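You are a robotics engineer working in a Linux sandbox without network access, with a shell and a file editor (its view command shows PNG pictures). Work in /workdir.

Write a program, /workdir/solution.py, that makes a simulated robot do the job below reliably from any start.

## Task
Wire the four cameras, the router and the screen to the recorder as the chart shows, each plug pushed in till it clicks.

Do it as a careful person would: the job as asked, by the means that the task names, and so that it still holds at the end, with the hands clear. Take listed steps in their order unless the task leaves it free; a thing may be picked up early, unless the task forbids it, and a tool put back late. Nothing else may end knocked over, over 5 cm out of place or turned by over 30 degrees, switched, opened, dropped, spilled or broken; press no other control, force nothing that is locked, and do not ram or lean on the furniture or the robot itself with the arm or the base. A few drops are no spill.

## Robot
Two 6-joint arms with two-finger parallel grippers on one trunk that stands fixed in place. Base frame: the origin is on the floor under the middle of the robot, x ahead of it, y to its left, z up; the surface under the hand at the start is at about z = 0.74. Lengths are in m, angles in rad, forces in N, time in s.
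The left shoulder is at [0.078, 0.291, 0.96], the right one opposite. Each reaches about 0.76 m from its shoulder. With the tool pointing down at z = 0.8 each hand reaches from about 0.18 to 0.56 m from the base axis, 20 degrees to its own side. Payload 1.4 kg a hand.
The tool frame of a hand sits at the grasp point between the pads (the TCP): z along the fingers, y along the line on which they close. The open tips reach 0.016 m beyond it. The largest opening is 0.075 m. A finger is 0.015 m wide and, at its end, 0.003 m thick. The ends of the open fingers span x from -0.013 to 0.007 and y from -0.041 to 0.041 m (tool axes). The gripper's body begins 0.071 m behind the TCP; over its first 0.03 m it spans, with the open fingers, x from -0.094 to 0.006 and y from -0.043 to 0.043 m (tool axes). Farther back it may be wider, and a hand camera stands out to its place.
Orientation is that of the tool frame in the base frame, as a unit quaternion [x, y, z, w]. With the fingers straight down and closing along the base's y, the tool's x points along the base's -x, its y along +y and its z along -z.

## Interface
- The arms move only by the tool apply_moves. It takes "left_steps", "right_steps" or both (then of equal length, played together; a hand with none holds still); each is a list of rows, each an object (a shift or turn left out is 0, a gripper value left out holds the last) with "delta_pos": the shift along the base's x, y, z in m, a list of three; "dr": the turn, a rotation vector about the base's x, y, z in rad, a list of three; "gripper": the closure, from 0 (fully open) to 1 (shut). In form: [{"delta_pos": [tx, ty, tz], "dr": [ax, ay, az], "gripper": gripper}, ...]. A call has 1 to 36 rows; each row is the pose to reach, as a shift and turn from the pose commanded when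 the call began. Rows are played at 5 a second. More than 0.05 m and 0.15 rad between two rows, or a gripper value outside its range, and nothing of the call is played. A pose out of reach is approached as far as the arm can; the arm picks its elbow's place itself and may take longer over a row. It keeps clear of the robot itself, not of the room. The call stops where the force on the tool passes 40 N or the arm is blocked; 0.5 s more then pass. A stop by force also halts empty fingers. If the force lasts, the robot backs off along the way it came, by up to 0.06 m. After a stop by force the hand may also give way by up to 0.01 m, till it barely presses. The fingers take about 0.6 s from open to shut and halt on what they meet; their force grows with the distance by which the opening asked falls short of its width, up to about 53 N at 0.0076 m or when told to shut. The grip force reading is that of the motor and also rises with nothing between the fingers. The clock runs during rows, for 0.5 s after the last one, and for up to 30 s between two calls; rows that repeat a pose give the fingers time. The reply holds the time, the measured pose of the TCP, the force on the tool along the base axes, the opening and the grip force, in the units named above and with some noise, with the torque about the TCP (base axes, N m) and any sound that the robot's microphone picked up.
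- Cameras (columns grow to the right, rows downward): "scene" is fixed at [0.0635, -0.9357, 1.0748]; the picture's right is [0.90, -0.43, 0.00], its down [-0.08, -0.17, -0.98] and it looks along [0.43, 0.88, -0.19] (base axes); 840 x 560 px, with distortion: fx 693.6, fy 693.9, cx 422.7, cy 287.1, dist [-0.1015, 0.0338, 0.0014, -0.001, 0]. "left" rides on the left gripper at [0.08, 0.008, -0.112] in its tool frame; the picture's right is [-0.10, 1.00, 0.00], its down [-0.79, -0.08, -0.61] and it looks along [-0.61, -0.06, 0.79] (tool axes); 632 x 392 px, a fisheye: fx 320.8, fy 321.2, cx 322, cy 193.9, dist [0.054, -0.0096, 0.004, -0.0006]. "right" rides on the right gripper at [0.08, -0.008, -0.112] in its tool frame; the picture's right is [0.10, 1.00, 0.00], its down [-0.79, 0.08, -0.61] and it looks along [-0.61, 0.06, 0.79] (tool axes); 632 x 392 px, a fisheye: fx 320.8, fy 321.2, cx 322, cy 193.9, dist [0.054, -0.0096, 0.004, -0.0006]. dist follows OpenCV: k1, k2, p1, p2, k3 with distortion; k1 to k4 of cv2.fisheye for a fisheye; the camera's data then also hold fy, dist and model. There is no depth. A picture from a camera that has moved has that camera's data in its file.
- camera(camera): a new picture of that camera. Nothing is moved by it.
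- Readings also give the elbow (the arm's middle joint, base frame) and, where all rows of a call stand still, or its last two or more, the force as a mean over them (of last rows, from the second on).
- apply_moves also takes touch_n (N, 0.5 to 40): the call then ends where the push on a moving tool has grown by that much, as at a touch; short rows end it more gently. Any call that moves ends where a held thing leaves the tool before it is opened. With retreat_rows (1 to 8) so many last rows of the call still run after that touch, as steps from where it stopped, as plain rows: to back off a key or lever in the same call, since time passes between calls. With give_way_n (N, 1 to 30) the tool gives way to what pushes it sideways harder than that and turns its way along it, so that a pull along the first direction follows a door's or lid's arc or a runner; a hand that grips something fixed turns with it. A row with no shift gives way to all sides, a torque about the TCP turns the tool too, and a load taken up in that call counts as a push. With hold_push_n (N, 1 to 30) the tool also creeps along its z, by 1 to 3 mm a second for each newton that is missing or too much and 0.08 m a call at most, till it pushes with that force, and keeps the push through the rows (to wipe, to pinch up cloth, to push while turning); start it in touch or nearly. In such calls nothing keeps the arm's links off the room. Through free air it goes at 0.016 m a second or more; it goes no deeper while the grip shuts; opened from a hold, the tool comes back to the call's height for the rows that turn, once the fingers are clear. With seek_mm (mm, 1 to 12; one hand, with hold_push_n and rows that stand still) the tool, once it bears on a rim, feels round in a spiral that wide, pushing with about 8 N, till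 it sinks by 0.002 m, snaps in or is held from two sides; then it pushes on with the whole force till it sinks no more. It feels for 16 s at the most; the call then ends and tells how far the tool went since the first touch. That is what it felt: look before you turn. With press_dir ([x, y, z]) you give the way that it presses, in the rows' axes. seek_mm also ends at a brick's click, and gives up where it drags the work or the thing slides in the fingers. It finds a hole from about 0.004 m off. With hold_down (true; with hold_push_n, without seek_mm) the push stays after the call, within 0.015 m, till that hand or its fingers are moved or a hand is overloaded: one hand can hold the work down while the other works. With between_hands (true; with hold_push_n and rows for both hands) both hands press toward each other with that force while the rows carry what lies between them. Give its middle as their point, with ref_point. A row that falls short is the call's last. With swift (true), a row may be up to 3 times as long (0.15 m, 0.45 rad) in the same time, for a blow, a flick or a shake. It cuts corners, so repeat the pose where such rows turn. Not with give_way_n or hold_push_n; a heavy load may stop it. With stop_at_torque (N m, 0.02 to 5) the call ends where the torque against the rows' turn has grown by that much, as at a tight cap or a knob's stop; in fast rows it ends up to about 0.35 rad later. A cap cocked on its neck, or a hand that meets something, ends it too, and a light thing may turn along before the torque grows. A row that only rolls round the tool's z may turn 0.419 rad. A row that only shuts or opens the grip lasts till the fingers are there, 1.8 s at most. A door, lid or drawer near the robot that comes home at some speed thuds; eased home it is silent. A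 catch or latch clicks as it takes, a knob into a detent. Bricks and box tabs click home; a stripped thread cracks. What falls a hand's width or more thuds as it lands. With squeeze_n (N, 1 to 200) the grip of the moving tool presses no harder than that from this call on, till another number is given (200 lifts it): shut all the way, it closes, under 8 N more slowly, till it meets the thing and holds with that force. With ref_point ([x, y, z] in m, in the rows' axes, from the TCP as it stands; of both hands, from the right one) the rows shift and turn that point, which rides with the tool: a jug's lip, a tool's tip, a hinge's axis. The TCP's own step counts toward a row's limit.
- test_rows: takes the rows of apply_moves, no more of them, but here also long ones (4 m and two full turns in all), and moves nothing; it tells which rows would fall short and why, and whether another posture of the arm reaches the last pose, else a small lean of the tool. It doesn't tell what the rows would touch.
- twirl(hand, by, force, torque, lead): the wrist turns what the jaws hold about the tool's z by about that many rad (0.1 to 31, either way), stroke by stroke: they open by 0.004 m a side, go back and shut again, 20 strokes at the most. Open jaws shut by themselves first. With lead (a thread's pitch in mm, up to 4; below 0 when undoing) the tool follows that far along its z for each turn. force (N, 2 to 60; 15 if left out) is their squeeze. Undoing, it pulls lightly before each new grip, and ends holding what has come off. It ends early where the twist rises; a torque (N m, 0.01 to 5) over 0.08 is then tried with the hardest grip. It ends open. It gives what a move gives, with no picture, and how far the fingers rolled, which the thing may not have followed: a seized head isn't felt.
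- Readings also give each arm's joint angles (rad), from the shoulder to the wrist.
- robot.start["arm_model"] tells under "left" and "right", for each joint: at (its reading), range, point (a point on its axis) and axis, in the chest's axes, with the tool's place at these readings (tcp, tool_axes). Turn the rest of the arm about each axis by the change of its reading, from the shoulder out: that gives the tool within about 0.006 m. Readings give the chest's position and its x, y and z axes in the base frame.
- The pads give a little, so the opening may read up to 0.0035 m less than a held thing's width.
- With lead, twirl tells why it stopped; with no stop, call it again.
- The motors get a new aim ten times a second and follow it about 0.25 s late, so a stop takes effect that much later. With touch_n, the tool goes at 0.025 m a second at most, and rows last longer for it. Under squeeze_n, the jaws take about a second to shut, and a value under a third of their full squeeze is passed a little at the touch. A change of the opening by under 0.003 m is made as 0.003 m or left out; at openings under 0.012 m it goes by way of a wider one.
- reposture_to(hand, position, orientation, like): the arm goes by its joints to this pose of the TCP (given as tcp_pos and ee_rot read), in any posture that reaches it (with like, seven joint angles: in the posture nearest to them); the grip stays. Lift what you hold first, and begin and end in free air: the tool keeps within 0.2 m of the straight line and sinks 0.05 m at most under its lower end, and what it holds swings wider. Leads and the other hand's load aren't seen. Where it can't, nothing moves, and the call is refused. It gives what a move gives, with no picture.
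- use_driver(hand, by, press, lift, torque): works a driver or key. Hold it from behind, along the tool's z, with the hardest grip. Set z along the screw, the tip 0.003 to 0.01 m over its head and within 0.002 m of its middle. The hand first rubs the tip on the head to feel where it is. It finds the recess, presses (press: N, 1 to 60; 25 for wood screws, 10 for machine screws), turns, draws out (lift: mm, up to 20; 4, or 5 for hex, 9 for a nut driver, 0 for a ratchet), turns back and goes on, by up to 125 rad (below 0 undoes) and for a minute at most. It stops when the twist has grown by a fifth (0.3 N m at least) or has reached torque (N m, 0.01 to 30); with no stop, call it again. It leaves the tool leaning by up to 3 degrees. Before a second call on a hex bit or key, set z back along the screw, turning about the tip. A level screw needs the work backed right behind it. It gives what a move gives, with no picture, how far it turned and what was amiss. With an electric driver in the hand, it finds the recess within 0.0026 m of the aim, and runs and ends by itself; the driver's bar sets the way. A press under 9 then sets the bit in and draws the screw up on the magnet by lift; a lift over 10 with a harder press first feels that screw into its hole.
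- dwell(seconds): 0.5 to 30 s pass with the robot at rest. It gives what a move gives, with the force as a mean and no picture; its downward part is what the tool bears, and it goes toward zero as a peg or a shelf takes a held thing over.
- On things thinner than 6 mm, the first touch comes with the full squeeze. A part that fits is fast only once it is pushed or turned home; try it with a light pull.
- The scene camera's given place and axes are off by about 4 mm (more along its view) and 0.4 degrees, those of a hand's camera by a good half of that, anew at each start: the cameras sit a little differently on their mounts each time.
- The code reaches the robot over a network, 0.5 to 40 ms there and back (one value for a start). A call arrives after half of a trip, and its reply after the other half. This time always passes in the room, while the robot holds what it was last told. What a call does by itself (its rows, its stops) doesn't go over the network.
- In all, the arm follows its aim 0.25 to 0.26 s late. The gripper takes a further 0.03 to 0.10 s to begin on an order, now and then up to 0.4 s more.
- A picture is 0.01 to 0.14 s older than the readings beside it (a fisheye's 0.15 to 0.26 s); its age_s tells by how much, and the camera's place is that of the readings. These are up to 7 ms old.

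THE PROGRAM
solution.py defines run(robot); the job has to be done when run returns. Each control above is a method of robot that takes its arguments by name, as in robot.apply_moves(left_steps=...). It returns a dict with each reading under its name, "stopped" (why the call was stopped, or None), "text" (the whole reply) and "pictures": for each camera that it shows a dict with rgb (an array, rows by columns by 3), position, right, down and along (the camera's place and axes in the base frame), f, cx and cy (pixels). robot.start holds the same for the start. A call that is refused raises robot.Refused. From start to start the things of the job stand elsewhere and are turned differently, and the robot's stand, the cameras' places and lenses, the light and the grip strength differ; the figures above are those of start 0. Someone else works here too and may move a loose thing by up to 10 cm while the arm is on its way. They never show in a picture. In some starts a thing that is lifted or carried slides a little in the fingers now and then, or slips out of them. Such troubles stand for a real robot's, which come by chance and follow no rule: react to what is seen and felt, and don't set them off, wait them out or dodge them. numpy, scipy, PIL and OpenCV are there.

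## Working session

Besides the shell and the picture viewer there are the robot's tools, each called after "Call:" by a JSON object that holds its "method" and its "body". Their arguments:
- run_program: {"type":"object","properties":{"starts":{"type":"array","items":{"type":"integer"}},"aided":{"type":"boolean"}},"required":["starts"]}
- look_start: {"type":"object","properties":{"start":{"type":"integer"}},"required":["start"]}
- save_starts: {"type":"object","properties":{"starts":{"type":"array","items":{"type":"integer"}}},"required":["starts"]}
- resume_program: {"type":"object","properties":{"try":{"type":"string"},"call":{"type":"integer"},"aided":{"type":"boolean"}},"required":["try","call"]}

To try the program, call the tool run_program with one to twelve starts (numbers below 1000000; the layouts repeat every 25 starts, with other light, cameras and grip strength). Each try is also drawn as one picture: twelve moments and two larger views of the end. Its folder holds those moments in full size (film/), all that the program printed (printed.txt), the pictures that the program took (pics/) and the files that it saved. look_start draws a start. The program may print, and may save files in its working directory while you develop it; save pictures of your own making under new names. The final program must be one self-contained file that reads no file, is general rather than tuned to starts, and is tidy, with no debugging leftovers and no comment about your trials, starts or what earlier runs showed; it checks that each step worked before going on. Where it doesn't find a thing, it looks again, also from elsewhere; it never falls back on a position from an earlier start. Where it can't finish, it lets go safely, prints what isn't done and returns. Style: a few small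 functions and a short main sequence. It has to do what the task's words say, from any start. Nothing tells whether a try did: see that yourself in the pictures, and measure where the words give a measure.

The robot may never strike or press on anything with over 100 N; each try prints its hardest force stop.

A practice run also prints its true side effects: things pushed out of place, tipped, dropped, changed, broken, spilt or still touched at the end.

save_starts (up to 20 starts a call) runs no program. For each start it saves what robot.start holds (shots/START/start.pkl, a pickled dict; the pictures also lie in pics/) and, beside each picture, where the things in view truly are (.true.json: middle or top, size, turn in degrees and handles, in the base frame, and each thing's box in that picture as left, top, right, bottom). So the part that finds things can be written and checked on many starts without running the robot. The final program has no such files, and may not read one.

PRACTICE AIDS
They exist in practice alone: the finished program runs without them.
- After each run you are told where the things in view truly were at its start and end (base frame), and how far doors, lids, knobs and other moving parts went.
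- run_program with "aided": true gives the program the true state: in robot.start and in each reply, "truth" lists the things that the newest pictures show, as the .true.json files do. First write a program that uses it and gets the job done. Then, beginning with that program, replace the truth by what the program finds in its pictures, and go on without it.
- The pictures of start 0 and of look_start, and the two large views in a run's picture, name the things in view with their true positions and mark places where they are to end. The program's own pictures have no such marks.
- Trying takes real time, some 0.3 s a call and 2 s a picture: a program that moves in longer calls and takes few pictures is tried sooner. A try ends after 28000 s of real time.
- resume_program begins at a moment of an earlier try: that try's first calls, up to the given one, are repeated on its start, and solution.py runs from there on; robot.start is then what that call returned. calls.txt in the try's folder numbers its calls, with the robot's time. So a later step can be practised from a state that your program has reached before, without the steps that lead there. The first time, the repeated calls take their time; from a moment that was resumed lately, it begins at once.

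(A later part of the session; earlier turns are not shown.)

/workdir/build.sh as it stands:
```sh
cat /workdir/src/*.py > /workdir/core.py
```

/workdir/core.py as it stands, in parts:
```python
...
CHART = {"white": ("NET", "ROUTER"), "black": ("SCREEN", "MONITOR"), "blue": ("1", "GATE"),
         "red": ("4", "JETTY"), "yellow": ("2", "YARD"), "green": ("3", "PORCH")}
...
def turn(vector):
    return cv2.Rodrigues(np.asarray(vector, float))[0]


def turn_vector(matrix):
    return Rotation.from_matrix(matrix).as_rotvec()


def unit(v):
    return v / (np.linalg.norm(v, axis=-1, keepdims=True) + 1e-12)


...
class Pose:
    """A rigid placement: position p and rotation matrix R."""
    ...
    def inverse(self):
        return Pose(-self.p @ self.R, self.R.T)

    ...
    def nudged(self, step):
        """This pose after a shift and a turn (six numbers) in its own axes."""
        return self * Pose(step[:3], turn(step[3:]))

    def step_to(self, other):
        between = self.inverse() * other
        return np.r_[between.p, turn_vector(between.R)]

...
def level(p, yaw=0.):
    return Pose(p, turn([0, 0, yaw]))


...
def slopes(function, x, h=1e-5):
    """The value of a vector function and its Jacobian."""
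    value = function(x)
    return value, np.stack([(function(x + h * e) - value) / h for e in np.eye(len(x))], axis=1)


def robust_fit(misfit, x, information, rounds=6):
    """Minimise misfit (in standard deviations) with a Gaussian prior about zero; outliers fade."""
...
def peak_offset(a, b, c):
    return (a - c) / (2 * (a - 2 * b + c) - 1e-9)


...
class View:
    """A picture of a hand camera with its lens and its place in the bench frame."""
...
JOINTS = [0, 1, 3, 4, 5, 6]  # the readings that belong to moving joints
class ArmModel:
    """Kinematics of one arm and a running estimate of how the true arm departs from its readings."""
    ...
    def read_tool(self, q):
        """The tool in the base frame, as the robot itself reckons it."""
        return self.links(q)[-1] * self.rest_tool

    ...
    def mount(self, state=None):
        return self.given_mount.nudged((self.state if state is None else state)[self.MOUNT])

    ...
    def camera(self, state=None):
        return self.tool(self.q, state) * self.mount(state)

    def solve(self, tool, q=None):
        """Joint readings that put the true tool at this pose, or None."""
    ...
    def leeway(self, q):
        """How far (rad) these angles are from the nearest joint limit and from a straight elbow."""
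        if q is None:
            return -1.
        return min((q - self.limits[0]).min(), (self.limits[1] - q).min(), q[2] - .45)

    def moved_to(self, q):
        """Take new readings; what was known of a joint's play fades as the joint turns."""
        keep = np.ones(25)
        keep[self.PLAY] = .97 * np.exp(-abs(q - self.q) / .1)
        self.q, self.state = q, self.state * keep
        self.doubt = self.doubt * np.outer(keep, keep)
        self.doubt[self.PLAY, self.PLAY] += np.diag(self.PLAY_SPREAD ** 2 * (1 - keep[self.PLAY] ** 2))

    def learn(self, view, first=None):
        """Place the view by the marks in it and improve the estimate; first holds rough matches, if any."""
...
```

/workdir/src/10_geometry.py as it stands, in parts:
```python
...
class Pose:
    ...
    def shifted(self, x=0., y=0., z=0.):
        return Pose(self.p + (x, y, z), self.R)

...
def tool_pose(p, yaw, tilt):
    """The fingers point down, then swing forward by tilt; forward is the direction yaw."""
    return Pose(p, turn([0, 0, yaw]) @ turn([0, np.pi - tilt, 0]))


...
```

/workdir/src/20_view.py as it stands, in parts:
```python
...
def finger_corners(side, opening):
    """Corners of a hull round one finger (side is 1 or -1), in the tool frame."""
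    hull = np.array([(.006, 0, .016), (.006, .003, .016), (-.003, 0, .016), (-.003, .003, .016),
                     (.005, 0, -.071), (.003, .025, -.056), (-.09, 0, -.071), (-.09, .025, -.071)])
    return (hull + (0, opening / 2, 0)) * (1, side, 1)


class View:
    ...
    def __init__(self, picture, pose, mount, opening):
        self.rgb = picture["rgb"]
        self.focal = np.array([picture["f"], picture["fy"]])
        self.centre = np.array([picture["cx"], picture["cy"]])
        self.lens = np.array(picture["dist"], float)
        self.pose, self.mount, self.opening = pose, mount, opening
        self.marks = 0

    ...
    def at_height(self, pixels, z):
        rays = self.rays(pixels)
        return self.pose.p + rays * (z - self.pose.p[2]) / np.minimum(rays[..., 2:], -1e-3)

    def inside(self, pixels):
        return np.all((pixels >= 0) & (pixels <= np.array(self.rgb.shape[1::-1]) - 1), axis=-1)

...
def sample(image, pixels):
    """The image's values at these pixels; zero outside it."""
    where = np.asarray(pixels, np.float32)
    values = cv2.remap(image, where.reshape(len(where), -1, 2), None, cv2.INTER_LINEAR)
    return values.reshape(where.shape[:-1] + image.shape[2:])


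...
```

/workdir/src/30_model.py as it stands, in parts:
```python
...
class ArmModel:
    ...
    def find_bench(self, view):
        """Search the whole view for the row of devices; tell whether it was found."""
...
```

View /workdir/tmp/a.png

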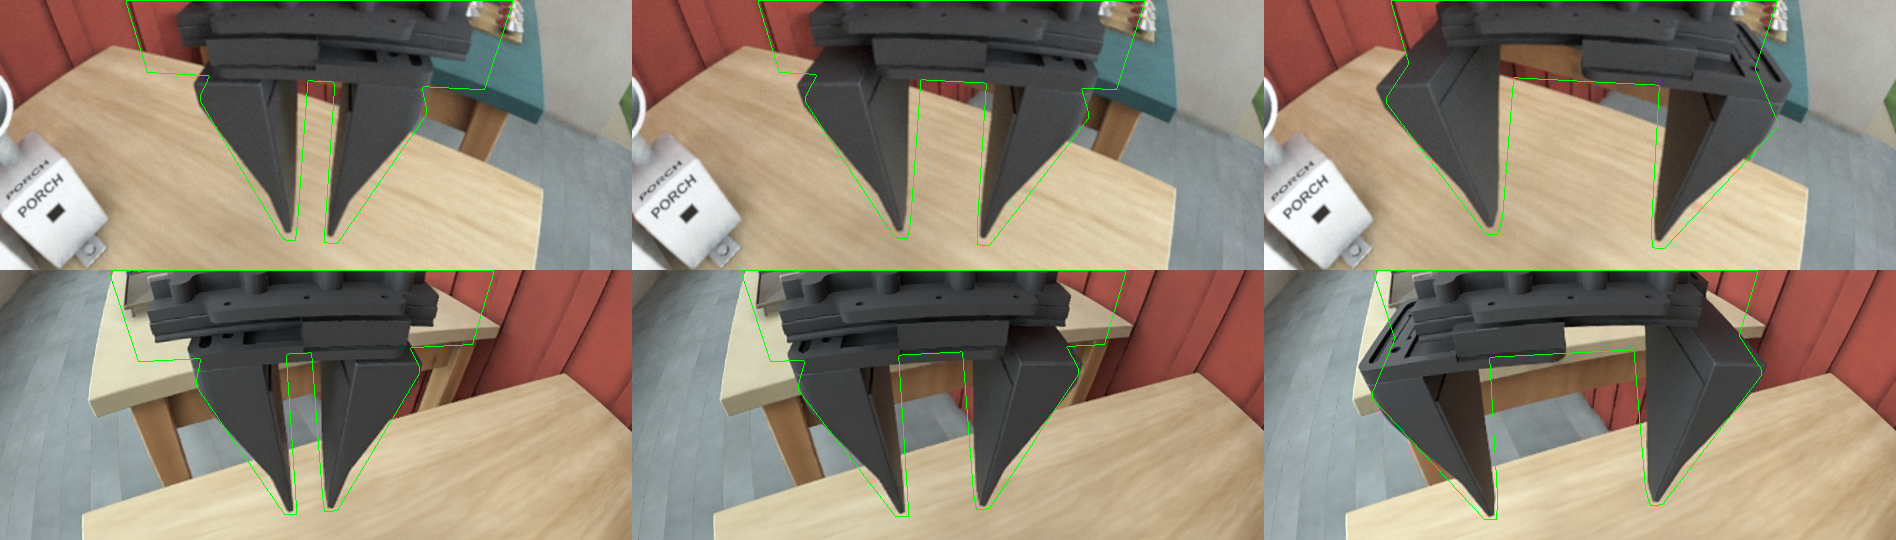

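```bash
cd /workdir; sed -i 's/(.005, 0, -.071), (.003, .025, -.056), (-.09, 0, -.071), (-.09, .025, -.071)\]/(.003, 0, -.071), (.003, .026, -.056), (.003, .026, -.068), (-.07, 0, -.071)]/' src/20_view.py
cat > src/40_plugs.py <<'EOF'
# ---------------------------------------------------------------- plugs in pictures

@dataclass(frozen=True)
class Shape:
    """A plug about the middle of its body: x toward the nose, y across its wide face."""
    half: tuple          # half length, width and height of the body
    corner: float        # radius of the body's edges
    boot: tuple          # length of the conical boot, its radius at the body and at the cord
    nose: float          # length of the metal nose


NETWORK_PLUG = Shape((.013, .008, .0065), .002, (.013, .0048, .003), .014)
SCREEN_PLUG = Shape((.014, .010, .0055), .002, (.013, .0045, .003), .009)


def shape_of(colour):
    return SCREEN_PLUG if colour == "black" else NETWORK_PLUG


def outline(shape, eye):
    """Points on a plug's outline as seen from eye, their outward normals, and which lie on the boot."""
    core = np.array(shape.half) - shape.corner
    points, normals = [], []
    for along, (i, j) in enumerate([(1, 2), (0, 2), (0, 1)]):
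        for a, b in product((-1, 1), repeat=2):
            if (a * eye[i] > core[i]) != (b * eye[j] > core[j]):
                edge = np.zeros((int(core[along] / .0006) + 1, 3))
                edge[:, along], edge[:, i], edge[:, j] = np.linspace(-1, 1, len(edge)), a, b
                normal = unit(np.cross(np.eye(3)[along], edge[0] * core - eye))
                normal *= np.sign(normal @ (edge[0] * core))
                points.append(edge * core + shape.corner * normal)
                normals.append(np.tile(normal, (len(edge), 1)))
    body = sum(map(len, points))
    share = np.linspace(.1, .95, 10)[:, None]
    spine = (-shape.half[0] - share * shape.boot[0]) * (1, 0, 0)
    for side in (-1, 1):
        normal = side * unit(np.cross((1, 0, 0), eye))
        points.append(spine + (shape.boot[1] + share * (shape.boot[2] - shape.boot[1])) * normal)
        normals.append(np.tile(normal, (len(share), 1)))
    points, normals = np.vstack(points), np.vstack(normals)
    boot = np.arange(len(points)) >= body
    beside_body = ((points - eye) @ normals[:body].T).max(axis=1) > shape.corner + .001
    shown = ~boot | beside_body
    return points[shown], normals[shown], boot[shown]


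def wood_colour(view):
    """The colour of the bare table in this view."""
    spots = [(x, y, 0) for x in np.arange(-.3, -.02, .01) for y in np.arange(-.45, .45, .01)]
    pixels = view.pixels(spots)
    colours = sample(view.smooth, pixels)[sample(view.clear, pixels) > .5]
    return np.median(colours, axis=0) if len(colours) > 20 else np.array([190., 160, 120])


def likeness(view, colour):
    """For each pixel, from 0 to 1, how much it looks like a lead of this colour."""
    if colour not in view.likenesses:
        wood = np.log(wood_colour(view) + 10)
        r, g, b = np.moveaxis(np.log(view.smooth + 10) - wood.astype(np.float32), 2, 0)
        tint = wood[0] - wood[2]
        margins = {"blue": lambda: [(b - r - tint - .35) / .3, (b - g - .6 * tint - .1) / .2],
                   "green": lambda: [(g - r - .4 * tint - .2) / .25, (g - b + .6 * tint - .2) / .2],
                   "red": lambda: [(r - g - .5) / .3],
                   "yellow": lambda: [(g - b - .38) / .3, .5 - abs(r - g - .05) / .2 + 1.3, (g + 1) / .3],
                   "white": lambda: [((b - r) / tint - .4) / .3, (b + .15) / .2, (r + .5) / .2],
                   "black": lambda: [(-r - .9) / .4, (-g - .8) / .4, (-b - .55) / .4, (.4 - abs(r - g + .3 * tint)) / .2]}
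        view.likenesses[colour] = np.clip(.5 + np.min(margins[colour](), axis=0), 0, 1).astype(np.float32)
    return view.likenesses[colour]


def find_edges(view, colour, pose, reach, shape=None, visible=None):
    """For points on the plug's expected outline, the nearby edges in the picture."""
    points, normals, boot = outline(shape or shape_of(colour), pose.inverse()(view.pose.p))
    at = view.pixels(pose(points))
    out = unit(view.pixels(pose(points + 1e-4 * normals)) - at)
    offsets = np.arange(-reach - 2, reach + 2.1, .5)
    line = at[:, None] + offsets[:, None] * out[:, None]
    colours, like = sample(view.smooth, line), sample(likeness(view, colour), line)
    contrast = np.linalg.norm(colours[:, 6:-2] - colours[:, 2:-6], axis=2)
    drop = np.clip(like[:, :-8] - like[:, 8:], 0, 1)
    rows = np.arange(len(points))
    best = np.clip((contrast * np.minimum(drop, .4)).argmax(axis=1), 1, contrast.shape[1] - 2)
    before, peak, after = (contrast[rows, best + k] for k in (-1, 0, 1))
    found = at + (offsets[best + 4] + .5 * np.clip(peak_offset(before, peak, after), -1, 1))[:, None] * out
    shown = sample(view.clear, at) > .5 if visible is None else visible(points, normals, boot)
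    good = shown & (drop[rows, best] > .25) & (peak > 8) & (peak >= np.maximum(before, after))
    return points[good], found[good], out[good], shown.sum()


EOF
sed -i 's/        self.marks = 0/        self.marks, self.likenesses = 0, {}/' src/20_view.py; sh build.sh; python3 t1.py >/dev/null; cat > t2.py <<'EOF'
from core import *
import pickle,json
from scipy.optimize import least_squares
np.set_printoptions(precision=2,suppress=True,linewidth=200)
allv=pickle.load(open('tmp/views.pkl','rb'))
ims=[]
for s in (9,):
  vs=[v for v in allv[s] if v.marks>=9]
  tr=[t for t in json.load(open(f'shots/{s}/pics/000_scene.true.json'))['things'] if 'plug' in t['name']]
  for col in ['red','yellow','white','black']:
    v=vs[5]; m=cv2.morphologyEx((likeness(v,col)*v.clear>.5).astype(np.uint8),cv2.MORPH_OPEN,np.ones((11,11),np.uint8))
    n,_,stt,cen=cv2.connectedComponentsWithStats(m)
    for c in cen[1:]:
        p=v.at_height(c,.0075)
        if p[0]>-0.02 or abs(p[1])>.2: continue
        pose=level(p,{'red':-1.66,'yellow':1.57,'white':-1.8,'black':1.57}[col]); sh=shape_of(col)
        use=[w for w in vs if np.linalg.norm(w.pose.p-p)<0.23 and sample(w.clear,w.pixels([p]))[0]>.5]
        x=np.r_[np.zeros(6),sh.half,sh.corner,sh.boot[1:]]*1000
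        mk=lambda x:(pose.nudged(x[:6]/[1000,1000,1000,57,57,57]),Shape(tuple(x[6:9]/1000),x[9]/1000,(sh.boot[0],x[10]/1000,x[11]/1000),sh.nose))
        for reach in (10,6,4,2,2):
            P,S=mk(x); E=[]
            for w in use:
                pts,f,o,_=find_edges(w,col,P,reach,S); al,nr,bt=outline(S,P.inverse()(w.pose.p)); idx=[np.linalg.norm(al-q,axis=1).argmin() for q in pts]
                E.append((w,pts,f,o,nr[idx],bt[idx]))
            def res(y):
                P2,S2=mk(y); r=[(y[9:10]-2)*.3]
                for w,pts,f,o,nr,bt in E:
                    q=(pts-S.corner*nr)/(np.array(S.half)-S.corner)*(np.array(S2.half)-S2.corner)+S2.corner*nr
                    t=((-pts[:,0]-S.half[0])/S.boot[0])[:,None]
                    qb=(-S2.half[0]-t*S.boot[0])*[1,0,0]+nr*(S2.boot[1]+t*(S2.boot[2]-S2.boot[1]))
                    r.append(((w.pixels(P2(np.where(bt[:,None],qb,q)))-f)*o).sum(1))
                return np.concatenate(r)
            sol=least_squares(res,x,loss='soft_l1',f_scale=.3); x=sol.x
        P,S=mk(x); print(col,len(use),P.p*1000,np.degrees(Rotation.from_matrix(P.R).as_euler('ZYX')),'dims',x[6:9]*2,x[9:],'res',np.median(abs(sol.fun)).round(2))
        w=min(use,key=lambda w:np.linalg.norm(w.pose.p-p)+abs((w.pose.p-p)[1])+(not w.inside(w.pixels(P([(.035,.015,0),(.035,-.015,0),(-.03,0,0)]))).all()))
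        for zz in ([.004] if col!='black' else [.0023]):
            a,b=np.meshgrid(np.arange(-.035,.035,.000125),np.arange(.016,-.016,-.000125))
            im=sample(w.rgb,w.pixels(P(np.dstack([a,b,np.where(a>0,zz,0)]))))[:,:,::-1].copy()
            for k in range(-34,35,2): cv2.line(im,((k+35)*8,0),((k+35)*8,20 if k%10==0 else 8),(0,0,0))
            for k in range(-14,15,2): cv2.line(im,(560,(k+16)*8),(540 if k%10==0 else 552,(k+16)*8),(0,0,0))
            ims.append(im)
  print([(t['name'],t['centre']) for t in tr])
cv2.imwrite('tmp/a.png',np.vstack([np.hstack(ims[i:i+2]) for i in range(0,len(ims)-1,2)]))
EOF
python3 t2.py
```

```text
red 5 [-165.52   56.58    7.08] [-94.23   0.86   0.23] dims [27.74 15.59 12.73] [1.67 4.88 2.76] res 0.17
red 16 [-125.7    53.08    6.87] [-94.95   0.02  -0.02] dims [27.69 15.71 12.7 ] [1.68 5.01 2.79] res 0.17Traceback (most recent call last):
  File "/workdir/t2.py", line 23, in <module>
    pts,f,o,_=find_edges(w,col,P,reach,S); al,nr,bt=outline(S,P.inverse()(w.pose.p)); idx=[np.linalg.norm(al-q,axis=1).argmin() for q in pts]
              ~~~~~~~~~~^^^^^^^^^^^^^^^^^
  File "/workdir/core.py", line 481, in find_edges
    points, normals, boot = outline(shape or shape_of(colour), pose.inverse()(view.pose.p))
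                            ~~~~~~~^^^^^^^^^^^^^^^^^^^^^^^^^^^^^^^^^^^^^^^^^^^^^^^^^^^^^^^^
  File "/workdir/core.py", line 437, in outline
    normal = unit(np.cross(np.eye(3)[along], edge[0] * core - eye))
                                             ~~~~^^^
IndexError: index 0 is out of bounds for axis 0 with size 0
```

View /workdir/tmp/a.png

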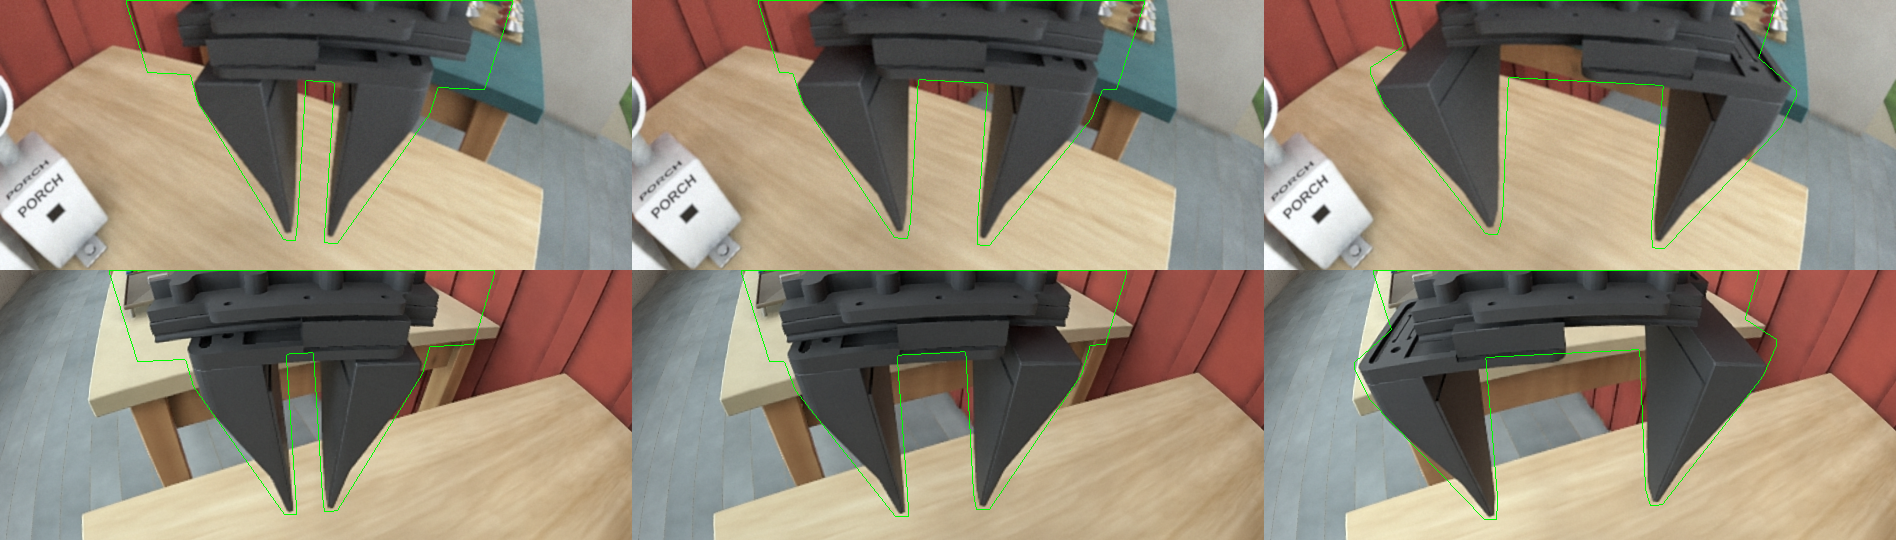

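```bash
cd /workdir; sed -i 's/NETWORK_PLUG = Shape((.013/NETWORK_PLUG = Shape((.014/' src/40_plugs.py; sh build.sh; sed -i 's/r=\[(y\[9:10\]-2)\*.3\]/r=[(y[6:]-np.r_[sh.half,sh.corner,sh.boot[1:]]*1000)*.5]/; s/^        x=np.r_\[np.zeros/        if len(use)<4: continue\n        x=np.r_[np.zeros/' t2.py; python3 t2.py
```

```text
red 5 [-165.54   56.6     7.1 ] [-94.24   0.86  -0.15] dims [27.77 15.61 12.83] [1.77 4.89 2.73] res 0.17
red 16 [-125.7    53.08    6.87] [-94.96  -0.    -0.05] dims [27.7  15.73 12.73] [1.71 5.02 2.79] res 0.16
yellow 6 [-166.42  -53.47    7.63] [90.29 -0.14  7.28] dims [30.5  18.14 15.46] [6.01 4.69 1.59] res 0.27
yellow 10 [-125.65  -56.64    7.1 ] [88.15 -0.39  0.65] dims [27.23 15.37 12.3 ] [1.28 5.   2.65] res 0.27
white 17 [-77.92  35.15   7.11] [-103.98   -0.42   -0.7 ] dims [27.94 16.32 13.35] [2.76 4.85 2.53] res 0.15
white 11 [-39.54  25.69   7.28] [-105.28   -1.32   -4.61] dims [28.88 17.5  14.96] [4.94 4.83 2.31] res 0.15
black 17 [-88.82 -55.78   6.73] [83.71  0.51  0.39] dims [27.39 19.45 12.52] [1.43 4.96 2.74] res 0.15
[('blue plug', [0.304, 0.05, 0.746]), ('blue plug', [0.343, 0.042, 0.746]), ('yellow plug', [0.384, -0.093, 0.746]), ('yellow plug', [0.424, -0.097, 0.746]), ('green plug', [0.306, -0.151, 0.746]), ('green plug', [0.344, -0.164, 0.746]), ('red plug', [0.384, 0.016, 0.746]), ('red plug', [0.424, 0.012, 0.746]), ('white plug', [0.472, -0.006, 0.746]), ('white plug', [0.511, -0.015, 0.746])]
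```

View /workdir/tmp/a.png

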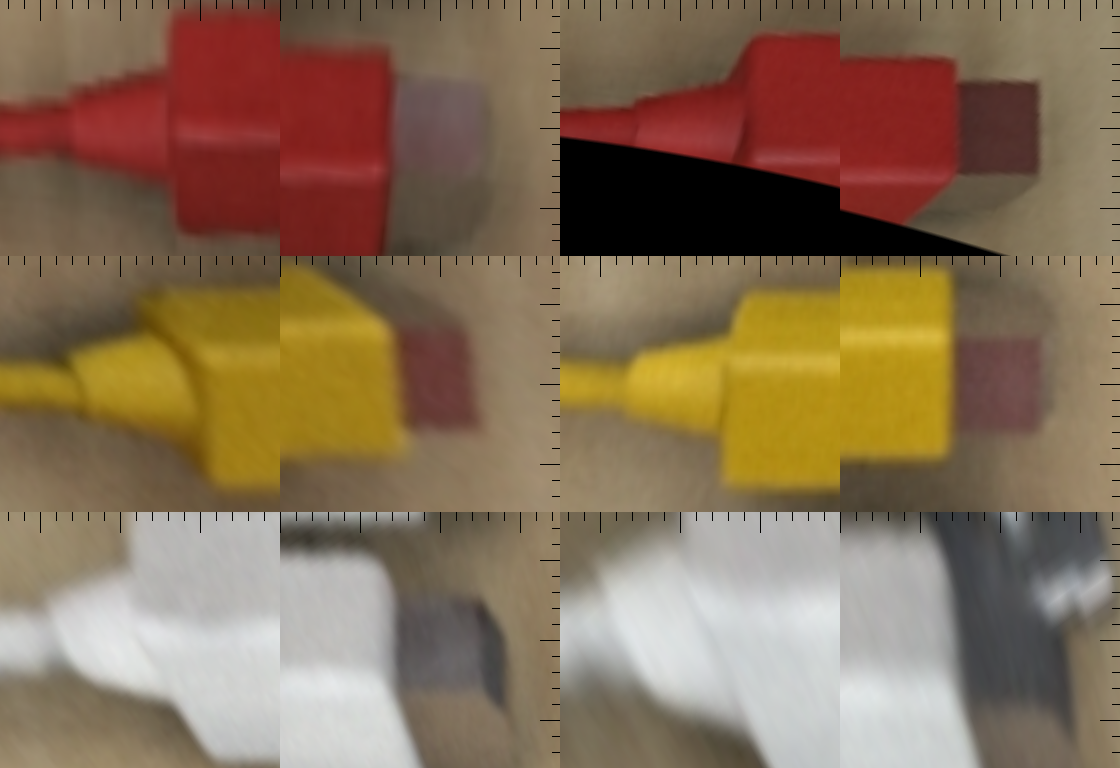

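```bash
cd /workdir; cat > t3.py <<'EOF'
from core import *
import pickle, cam
allv=pickle.load(open('tmp/views.pkl','rb'))
def grid(im,a0,da,b0,db):
    for k in range(0,im.shape[1],40): cv2.line(im,(k,0),(k,im.shape[0]),(0,255,0) if abs(a0+k*da)<1e-6 else (120,200,120),1); cv2.putText(im,str(round((a0+k*da)*1000)),(k+1,10),0,.35,(255,255,0))
    for k in range(0,im.shape[0],40): cv2.line(im,(0,k),(im.shape[1],k),(0,255,0) if abs(b0+k*db)<1e-6 else (120,200,120),1); cv2.putText(im,str(round((b0+k*db)*1000)),(1,k-1),0,.35,(255,255,0))
    return im
st=pickle.load(open('shots/18/start.pkl','rb')); v=cam.View(st['pictures']['scene'])
m=ArmModel(st,'right'); T=m.read_tool(m.q)
a,b=np.meshgrid(.14-np.arange(560)*.0005,-.24+np.arange(560)*.0005)
i1=grid(np.clip(v.sample(T(np.dstack([a,a*0-.0,b])))[:,:,::-1]*1.6,0,255).astype(np.uint8),.14,-.0005,-.24,.0005)
ims=[i1]
for i in (15,1):
    w=allv[9][i]
    a,b=np.meshgrid(-.14-np.arange(560)*.0005,.26-np.arange(560)*.0005)
    ims.append(grid(sample(w.rgb,w.pixels(np.dstack([a*0,a,b])))[:,:,::-1].copy(),-.14,-.0005,.26,-.0005)); print(w.pose.p)
st=pickle.load(open('shots/9/start.pkl','rb')); v=cam.View(st['pictures']['scene'])
a,b=np.meshgrid(-.08+np.arange(560)*.0005,.26-np.arange(560)*.0005)
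ims[1]=grid(v.sample(np.dstack([a+.55,a*0+.365-.04,b+.74]))[:,:,::-1].copy(),-.08,.0005,.26,-.0005)
cv2.imwrite('tmp/a.png',np.hstack(ims))
EOF
python3 t3.py
```

```text
[-0.2  -0.23  0.11]
[-0.31 -0.3   0.17]
```

View /workdir/tmp/a.png

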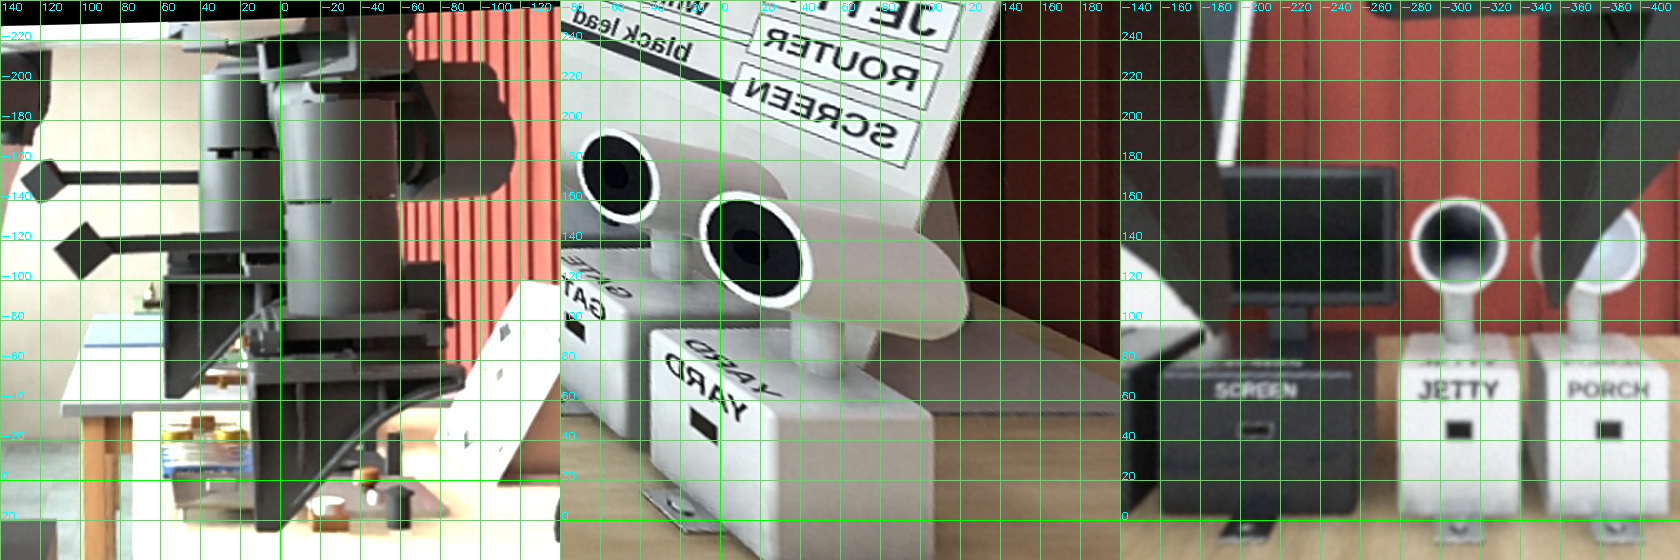

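```bash
cd /workdir; python3 - <<'EOF'
s=open('src/40_plugs.py').read()
s=s.replace("Shape((.014, .008, .0065), .002, (.013, .0048, .003), .014)","Shape((.014, .008, .0065), .002, (.012, .0051, .003), .013)")
s=s.replace("Shape((.014, .010, .0055), .002, (.013, .0045, .003), .009)","Shape((.014, .010, .0065), .002, (.012, .0051, .003), .010)\nLYING_Z = .007  # height of the middle of a plug that lies flat")
s+='''def fit_plug(views, colour, pose, spread, reaches=(6, 3, 2), about=None, visible=None):
    """Fit the plug's outline to the views, near the pose about with this spread in its own axes.

    Returns its pose and the share of the outline that was found.
    """
    about = about or pose
    step, prior = about.step_to(pose), np.diag(np.array(spread) ** -2.)
    for reach in reaches:
        edges = [(view, *find_edges(view, colour, about.nudged(step), reach, visible=visible)) for view in views]

        def misfit(s):
            trial = about.nudged(s)
            return np.concatenate([((view.pixels(trial(points)) - found) * out).sum(axis=1)
                                   for view, points, found, out, _ in edges])

        if len(misfit(step)) < 8:
            return pose, 0.
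        step, _ = robust_fit(lambda s: misfit(s) / (.2 + .15 * reach), step, prior, 4)
    return about.nudged(step), (abs(misfit(step)) < 1).sum() / sum(edge[-1] for edge in edges)


def outline_contrast(view, colour, pose, shifts):
    """How well the colour fills the plug's outline, and no more, for each shift of it in the picture."""
    shape = shape_of(colour)
    points, normals, boot = outline(shape, pose.inverse()(view.pose.p))
    cord = [(-shape.half[0] - back, 0, 0) for back in (.003, .006, .009, .012, .016, .02)]
    ahead = [(shape.half[0] + front, 0, 0) for front in (.008, .012, .016, .02)]
    inner, outer, behind, before = (sample(likeness(view, colour), view.pixels(pose(p)) + shifts[:, None])
                                    for p in (points - .0015 * normals, points + .002 * normals, cord, ahead))
    fill = inner - .7 * outer
    return .65 * fill[:, ~boot].mean(axis=1) + .15 * fill[:, boot].sum(axis=1) / max(boot.sum(), 1) \\
        + .2 * behind.mean(axis=1) - .05 * before.mean(axis=1)


@dataclass
class Sighting:
    pose: Pose
    quality: float
    view: View


def spot_plugs(view, colour):
    """Loose plugs of this colour that the view shows on the table, the clearest first."""
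    mask = (likeness(view, colour) * view.clear > .5).astype(np.uint8)
    thickness = cv2.distanceTransform(np.pad(cv2.medianBlur(mask, 3), 1), cv2.DIST_L2, 5)[1:-1, 1:-1]
    rows, columns = np.nonzero((thickness > 2.9) & (thickness >= cv2.dilate(thickness, np.ones((7, 7)))))
    spots = view.at_height(np.c_[columns, rows], LYING_Z)
    scale = np.linalg.norm(spots - view.pose.p, axis=1) / view.focal[0]
    radius = thickness[rows, columns] * scale
    likely = (radius > .0042) & (radius < .015) & (spots[:, 0] < -.005) & (spots[:, 0] > -.4) & (scale < .0015)
    tried, sightings = [], []
    for k in sorted(np.flatnonzero(likely), key=lambda k: -radius[k]):
        if len(tried) > 11 or any(np.linalg.norm(spots[k] - other) < .012 for other in tried):
            continue
        tried.append(spots[k])
        shifts = np.array(list(product(np.linspace(-.009, .009, 13) / scale[k], repeat=2)))
        yaws = np.linspace(-np.pi, np.pi, 24, endpoint=False)
        scores = np.array([outline_contrast(view, colour, level(spots[k], yaw), shifts) for yaw in yaws])
        i, j = np.unravel_index(scores.argmax(), scores.shape)
        if scores[i, j] > .5:
            guess = level(view.at_height(shifts[j] + (columns[k], rows[k]), LYING_Z), yaws[i])
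            pose, found = fit_plug([view], colour, guess, (.005, .005, .001, .08, .04, .2), (4, 2, 2))
            quality = (found + outline_contrast(view, colour, pose, np.zeros((1, 2)))[0]) / 2
            if quality > .55:
                sightings.append(Sighting(pose, quality, view))
    return distinct(sightings)


def distinct(sightings):
    kept = []
    for sighting in sorted(sightings, key=lambda s: -s.quality):
        if all(np.linalg.norm(sighting.pose.p - other.pose.p) > .014 for other in kept):
            kept.append(sighting)
    return kept


'''
open('src/40_plugs.py','w').write(s)
EOF
cat > src/50_arm.py <<'EOF'
# ---------------------------------------------------------------- moving an arm

class Arm:
    """One arm, moved by true poses in the bench frame."""

    LAG = np.array([.004, .014, .008, .004, .007, .005])  # how far friction holds each joint back

    def __init__(self, robot, side):
        self.robot, self.side = robot, side
        self.sign = 1 if side == "left" else -1
        self.model = ArmModel(robot.start, side)
        self.read(robot.start)
        self.command = self.model.read_tool(self.model.q)

    def read(self, reply):
        q = np.array(reply[self.side + "_joint angles"])[JOINTS]
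        position, J = slopes(lambda angles: self.model.read_tool(angles).p, q)
        finer = J.T @ np.linalg.solve(J @ J.T + .02 * np.eye(3), reply[self.side + "_tcp_pos"] - position)
        self.model.moved_to(q + finer)
        self.opening = reply[self.side + "_width"]
        self.reply = reply

    @property
    def tool(self):
        return self.model.tool(self.model.q)

    def picture(self):
        picture = self.robot.camera(camera=self.side)["pictures"][self.side]
        return View(picture, self.model.camera(), self.model.mount(), self.opening)

    def look(self):
        view = self.picture()
        self.model.learn(view)
        return view

    def play(self, commands, opening=None, **options):
        """Play tool poses, as the robot reckons them, as rows."""
        for first in range(0, len(commands), 36):
            part = commands[first:first + 36]
            rows = [{"delta_pos": (pose.p - self.command.p).tolist(),
                     "dr": turn_vector(pose.R @ self.command.R.T).tolist()} for pose in part]
            if opening is not None:
                for row in rows:
                    row["gripper"] = 1 - opening / .075
            self.read(self.robot.apply_moves(**{self.side + "_steps": rows}, **options))
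            self.command = part[-1]
            if self.reply["stopped"] or "hold_push_n" in options:
                self.command = self.model.read_tool(self.model.q)
                break
        return not self.reply["stopped"]

    def move(self, *path, opening=None, stride=.035, rest=1, **options):
        """Go through these poses in straight lines; tell whether nothing stopped the arm."""
        commands, q, last = [self.command], self.model.q, self.tool
        for goal in path:
            spin = turn_vector(goal.R @ last.R.T)
            count = int(max(np.linalg.norm(goal.p - last.p) / stride, np.linalg.norm(spin) / .12)) + 1
            for share in np.arange(1, count + 1) / count:
                ahead = self.model.solve(Pose(last.p + share * (goal.p - last.p), turn(share * spin) @ last.R), q)
                if self.model.leeway(ahead) < 0:
                    return False
                lead = self.LAG * np.clip((ahead - q) / .004, -1, 1)
                commands += rows_between(commands[-1], self.model.read_tool(ahead + lead))
                q = ahead
            last = goal
        return self.play(commands[1:] + commands[-1:] * rest, opening, **options)


def rows_between(a, b):
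    """Poses from a to b, each no farther from the last than a row may be."""
    step = a.step_to(b)
    count = int(max(np.linalg.norm(step[:3]) / .049, np.linalg.norm(step[3:]) / .14)) + 1
    return [a.nudged(step * k / count) for k in range(1, count + 1)]


EOF
sh build.sh; cat > dev.py <<'EOF'
import sys,pickle,time,os
import numpy as np,cv2
import core
from core import *
np.set_printoptions(precision=1,suppress=True,linewidth=200)
def show(P): return f"{P.p*1000} ypr{np.degrees(Rotation.from_matrix(P.R).as_euler('ZYX'))}"
def overlay(view,items,scale=1,box=None):
    im=view.rgb[:,:,::-1]; o=np.zeros(2)
    if box is not None:
        c=view.pixels(box[0]); w,h=box[1]; o=np.clip(np.round(c-(w/2,h/2)),0,(632-w,392-h)).astype(int); im=im[o[1]:o[1]+h,o[0]:o[0]+w]
    im=cv2.resize(im,None,fx=scale,fy=scale,interpolation=cv2.INTER_CUBIC); txt=[]
    for col,P,t in items:
        pts,_,_=outline(shape_of(col),P.inverse()(view.pose.p))
        for p in (view.pixels(P(pts))-o+.5)*scale-.5: cv2.circle(im,tuple(np.round(p).astype(int)),0 if scale<3 else 1,(255,0,255),-1)
        p=(view.pixels(P([.014+shape_of(col).nose,0,0]))-o+.5)*scale-.5; cv2.circle(im,tuple(np.round(p).astype(int)),2,(255,255,0),-1); txt.append((p,t))
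    im=im[::-1,::-1].copy()
    for p,t in txt: cv2.putText(im,t,(int(im.shape[1]-p[0]),int(im.shape[0]-p[1])),0,.4,(255,0,0))
    return im
def tile(ims,cols,f='/workdir/tmp/a.png'):
    ims=list(ims)
    while len(ims)%cols: ims.append(ims[0]*0)
    cv2.imwrite(f,np.vstack([np.hstack(ims[i:i+cols]) for i in range(0,len(ims),cols)]))
def extra(r): return {k:v for k,v in r.items() if not k.startswith(('left','right','chest','text','pictures','truth'))}
EOF
cat > t4.py <<'EOF'
from dev import *
allv=pickle.load(open('tmp/views.pkl','rb'))
ims=[]
for s,i in [(9,0),(9,4),(0,5),(0,22),(9,24),(0,32),(9,37),(0,54),(9,57)]:
    v=allv[s][i]; t=time.time()
    it=[(c,x.pose,f'{x.quality:.2f}') for c in CHART for x in spot_plugs(v,c)]
    print(time.time()-t); ims.append(overlay(v,it)[130:])
tile(ims,3)
EOF
python3 t4.py
```

```text
0.19810962677001953
0.5572826862335205
0.4806530475616455
0.332242488861084
0.5618855953216553
0.26590538024902344
0.8000826835632324
0.3608088493347168
0.6536216735839844
```

View /workdir/tmp/a.png

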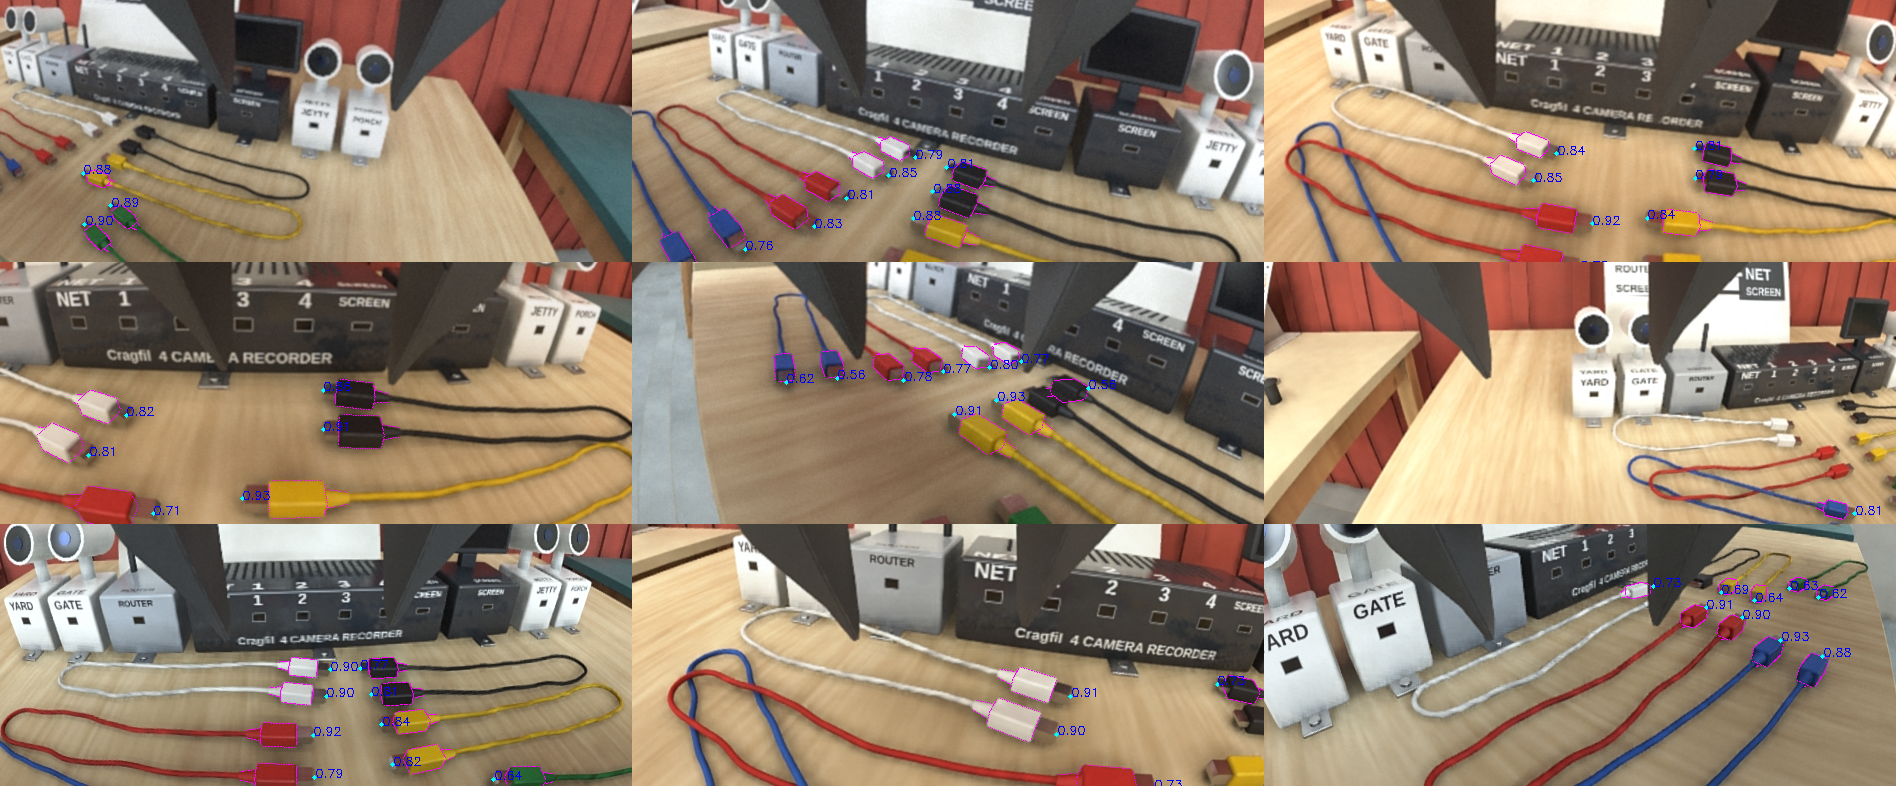

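```bash
cd /workdir; cat > exp.py <<'EOF'
from dev import *
TILT=.7
GRIP=tool_pose((-.008,0,.0095),0,TILT)
class Fake: pass
def setup(robot):
    if 'arm_model' not in robot.start:
        S=pickle.load(open(open('/workdir/tmp/resume').read().strip(),'rb'))
        for a in S['arms'].values(): a.robot=robot; a.read(robot.start)
        return S
    arms={s:Arm(robot,s) for s in ('left','right')}
    for a in arms.values():
        a.play(rows_between(a.command,tool_pose((.28,a.sign*.33,.99),0,0)))
    for a in arms.values():
        g=tool_pose((.31,-.05+a.sign*.16,.93),0,.7)
        a.play(rows_between(a.command,g)+[g]); v=a.picture(); print(a.model.find_bench(v),v.marks,a.model.state[6:9]*1000)
        a.move(tool_pose((-.2,a.sign*.33,.2),0,.4)); a.look()
    return dict(arms=arms)
def save(S,name):
    r=[a.robot for a in S['arms'].values()]
    for a in S['arms'].values(): a.robot=None
    pickle.dump(S,open(name+'.pkl','wb'))
    for a in S['arms'].values(): a.robot=r[0]
    print('saved',name,max(a.reply['t'] for a in S['arms'].values()))
ims=[]
def held(a,col,grip,tag=''):
    v=a.look(); P,f=fit_plug([v],col,v.tool*grip,(.003,.003,.003,.02,.15,.02),(10,5,3,2),visible=lambda p,n,b:np.ones(len(p),bool))
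    g=v.tool.inverse()*P
    ims.append(overlay(v,[(col,P,tag)],3,(P.p,(150,130))))
    print(tag,'marks',v.marks,'found %.2f'%f,'inhand',show(GRIP*g),'| nose',show(P*Pose((.014+shape_of(col).nose,0,0))),'w',a.opening)
    return g
def pick(a,col,k=0):
    a.move(tool_pose((-.15,a.sign*.1,.16),0,.2),opening=.075); v=a.look(); ss=spot_plugs(v,col); print([(show(s.pose),s.quality) for s in ss])
    P=sorted(ss[:2],key=lambda s:-s.pose.p[0])[k].pose; vs=[v]
    for h in (.05,.018):
        G=level(P.p,P.heading)*GRIP
        print(a.move(G.shifted(z=h),opening=.04)); v=a.look(); vs.append(v); print('err',show(G.shifted(z=h).inverse()*a.tool),v.marks)
        P,f=fit_plug(vs,col,P,(.005,.005,.002,.1,.1,.2)); print(show(P),f); ims.append(overlay(v,[(col,P,'')],3,(P.p,(150,130))))
    G=level(P.p,P.heading)*GRIP
    a.move(G,stride=.006); v=a.look(); print('err',(a.tool.p-G.p)*1000,a.reply[a.side+'_ft_force']); ims.append(overlay(v,[(col,P,'')],3,(P.p,(150,130))))
    a.play([a.command]*2,0.); g=held(a,col,GRIP.inverse(),'shut')
    a.move(G.shifted(z=.03),stride=.01); return held(a,col,g,'lift')
def goal(sock,col,g,gap,dy=0,dz=0):
    return Pose((-gap-.014-shape_of(col).nose,SOCKET_Y[sock]+dy,SOCKET_Z+dz))*g.inverse()
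EOF
cat > solution.py <<'EOF'
import sys; sys.path.insert(0,'/workdir')
from exp import *
def run(robot):
    sys.stdout=open('out.txt','w',buffering=1)
    S=setup(robot); a=S['arms']['right']; col='yellow'
    try:
        g=pick(a,col)
        a.move(goal('2',col,g,.05)); g=held(a,col,g,'front')
        a.move(goal('2',col,g,.02),stride=.006); S['g']=g=held(a,col,g,'20'); save(S,'s1')
        a.move(goal('2',col,g,.004),stride=.004); g=held(a,col,g,'4')
        a.play([a.command]*3,hold_push_n=25,seek_mm=4,press_dir=[1,0,0]); print(extra(a.reply),a.reply['text'][-600:])
        g=held(a,col,g,'seek')
        a.play([a.command]*3,.03); held(a,col,g,'open')
        a.move(a.tool.shifted(-.02,0,.04)); a.look(); robot.camera(camera='scene')
    finally: tile(ims,4)
EOF
```

```text
(no output)
```

Call:
{"method": "run_program", "body": {"starts": [9]}}

```text
start 9: the program ran to its end; ended at 52 s after 35 calls; force stops 1, the hardest at 42 N; side effects: none; picture: runs/006_start9/film.png
truly, at the start (base frame, m): blue lead middle [0.356, 0.192, 0.743]; blue plug middle [0.304, 0.05, 0.746], turned 167.0 degrees; blue plug middle [0.343, 0.042, 0.746], turned 167.0 degrees; yellow lead middle [0.4, -0.244, 0.743]; yellow plug middle [0.384, -0.093, 0.746], turned 1.0 degrees; yellow plug middle [0.424, -0.097, 0.746], turned -2.0 degrees; green lead middle [0.279, -0.3, 0.743]; green plug middle [0.306, -0.151, 0.746], turned -18.0 degrees; green plug middle [0.344, -0.164, 0.746], turned -18.0 degrees; red lead middle [0.417, 0.163, 0.743]; red plug middle [0.384, 0.016, 0.746], turned 175.0 degrees; red plug middle [0.424, 0.012, 0.746], turned 175.0 degrees; white lead middle [0.503, 0.137, 0.743]; white plug middle [0.472, -0.006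, 0.746], turned 166.0 degrees; white plug middle [0.511, -0.015, 0.746], turned 166.0 degrees; black lead middle [0.467, -0.244, 0.743]
truly, at the end (base frame, m): blue lead middle [0.356, 0.192, 0.743]; blue plug middle [0.304, 0.05, 0.746], turned 167.0 degrees; blue plug middle [0.343, 0.042, 0.746], turned 167.0 degrees; yellow lead middle [0.429, -0.175, 0.745]; yellow plug middle [0.38, -0.038, 0.746], turned -9.0 degrees; yellow plug middle [0.512, -0.026, 0.76], turned -27.0 degrees; green lead middle [0.279, -0.3, 0.743]; green plug middle [0.306, -0.151, 0.746], turned -18.0 degrees; green plug middle [0.344, -0.164, 0.746], turned -18.0 degrees; red lead middle [0.417, 0.163, 0.743]; red plug middle [0.384, 0.016, 0.746], turned 175.0 degrees; red plug middle [0.424, 0.012, 0.746], turned 175.0 degrees; white lead middle [0.503, 0.137, 0.743]; white plug middle [0.472, -0.006, 0.746], turned 166.0 degrees; white plug middle [0.51, -0.015, 0.746], turned 166.0 degrees; black lead middle [0.467, -0.244, 0.743]
```

```bash
cd /workdir; cat $(ls -d runs/* | tail -1)/out.txt
```

```text
True 23 [565.6 -43.4 738.5]
True 23 [556.2 -48.7 740.2]
[('[-164.3  -51.9    4.3] ypr[90.9 -0.4 -5.1]', np.float64(0.8783364934749613)), ('[-124.4  -55.8    4.7] ypr[87.7 -0.1 -1.3]', np.float64(0.8643002769067174))]
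True
err [3.3 1.5 0.4] ypr[0.  0.4 0.3] 11
[-125.5  -56.4    6.6] ypr[87.7  0.1 -3. ] 0.6939890710382514
True
err [1.3 0.6 0.4] ypr[ 0.2  0.4 -0.1] 11
[-125.5  -56.4    6.6] ypr[86.7  1.7 -0.3] 0.6704980842911877
err [-1.7 -0.6 -1.6] [-2.0, -0.7, 2.4]
shut marks 11 found 0.78 inhand [-3.   0.3  2.7] ypr[ 0.3  1.  -0.1] | nose [-126.3  -33.     7.1] ypr[86.9  1.1  0.3] w 0.0151
lift marks 11 found 0.66 inhand [1.1 0.4 1.5] ypr[-0.8 -0.7 -1.4] | nose [-125.2  -29.    36.6] ypr[85.8 -0.5 -1.1] w 0.0151
front marks 14 found 0.82 inhand [-0.3  0.1  1.9] ypr[ 0.6  0.2 -1.4] | nose [-53.5  21.2  42.3] ypr[ 1.7  1.2 -0.3] w 0.0151
20 marks 11 found 0.84 inhand [2.  0.4 1.5] ypr[-0.  -1.7 -2.3] | nose [-20.8  24.2  43.5] ypr[-0.5 -1.5 -0.8] w 0.0151
saved s1 29.7
4 marks 10 found 0.91 inhand [0.9 0.3 1.9] ypr[ 0.4 -1.  -2.2] | nose [-6.7 22.3 43.5] ypr[ 0.3  0.9 -0.2] w 0.0151
{'stopped': None, 't': 49.9, 'the right tool went since the first touch': [0.0032, 0.0001, 0.0058]} ight_tcp_pos: [0.5235, -0.02, 0.7996]
right_ee_rot: [0.005, 0.977, -0.008, 0.212]
right_ft_force: [-18.8, -6.6, 10.4]
right_mean force: [-16.4, -6.16, 7.87]
right_wrist_torque: [-0.1, -0.01, -0.13]
right_width: 0.0151
right_grasp_force: 55.7
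right_joint angles: [0.576, 1.033, 0.0, 1.005, 0.747, 1.813, 0.543]
right_elbow: [0.2673, -0.1658, 1.095]
right joints allow a turn about the tool's z of: [1.396, -2.618]
the right tool went since the first touch: [0.0032, 0.0001, 0.0058]
chest position: [-0.0004, 0.0001, 0.9599]
chest axes: [[1.0, 0.0, 0.0005], [0.0, 1.0, 0.0001], [-0.0005, -0.0001, 1.0]]
seek marks 11 found 0.88 inhand [2.  0.4 0.8] ypr[-0.3 -1.6 -1.5] | nose [ 3.1 23.  42.2] ypr[ 2.5 13.  -4.5] w 0.0151
open marks 13 found 0.00 inhand [2.  0.4 0.8] ypr[-0.3 -1.6 -1.5] | nose [ 7.5 25.2 39.2] ypr[ 2.5 12.4 -4.1] w 0.0299
```

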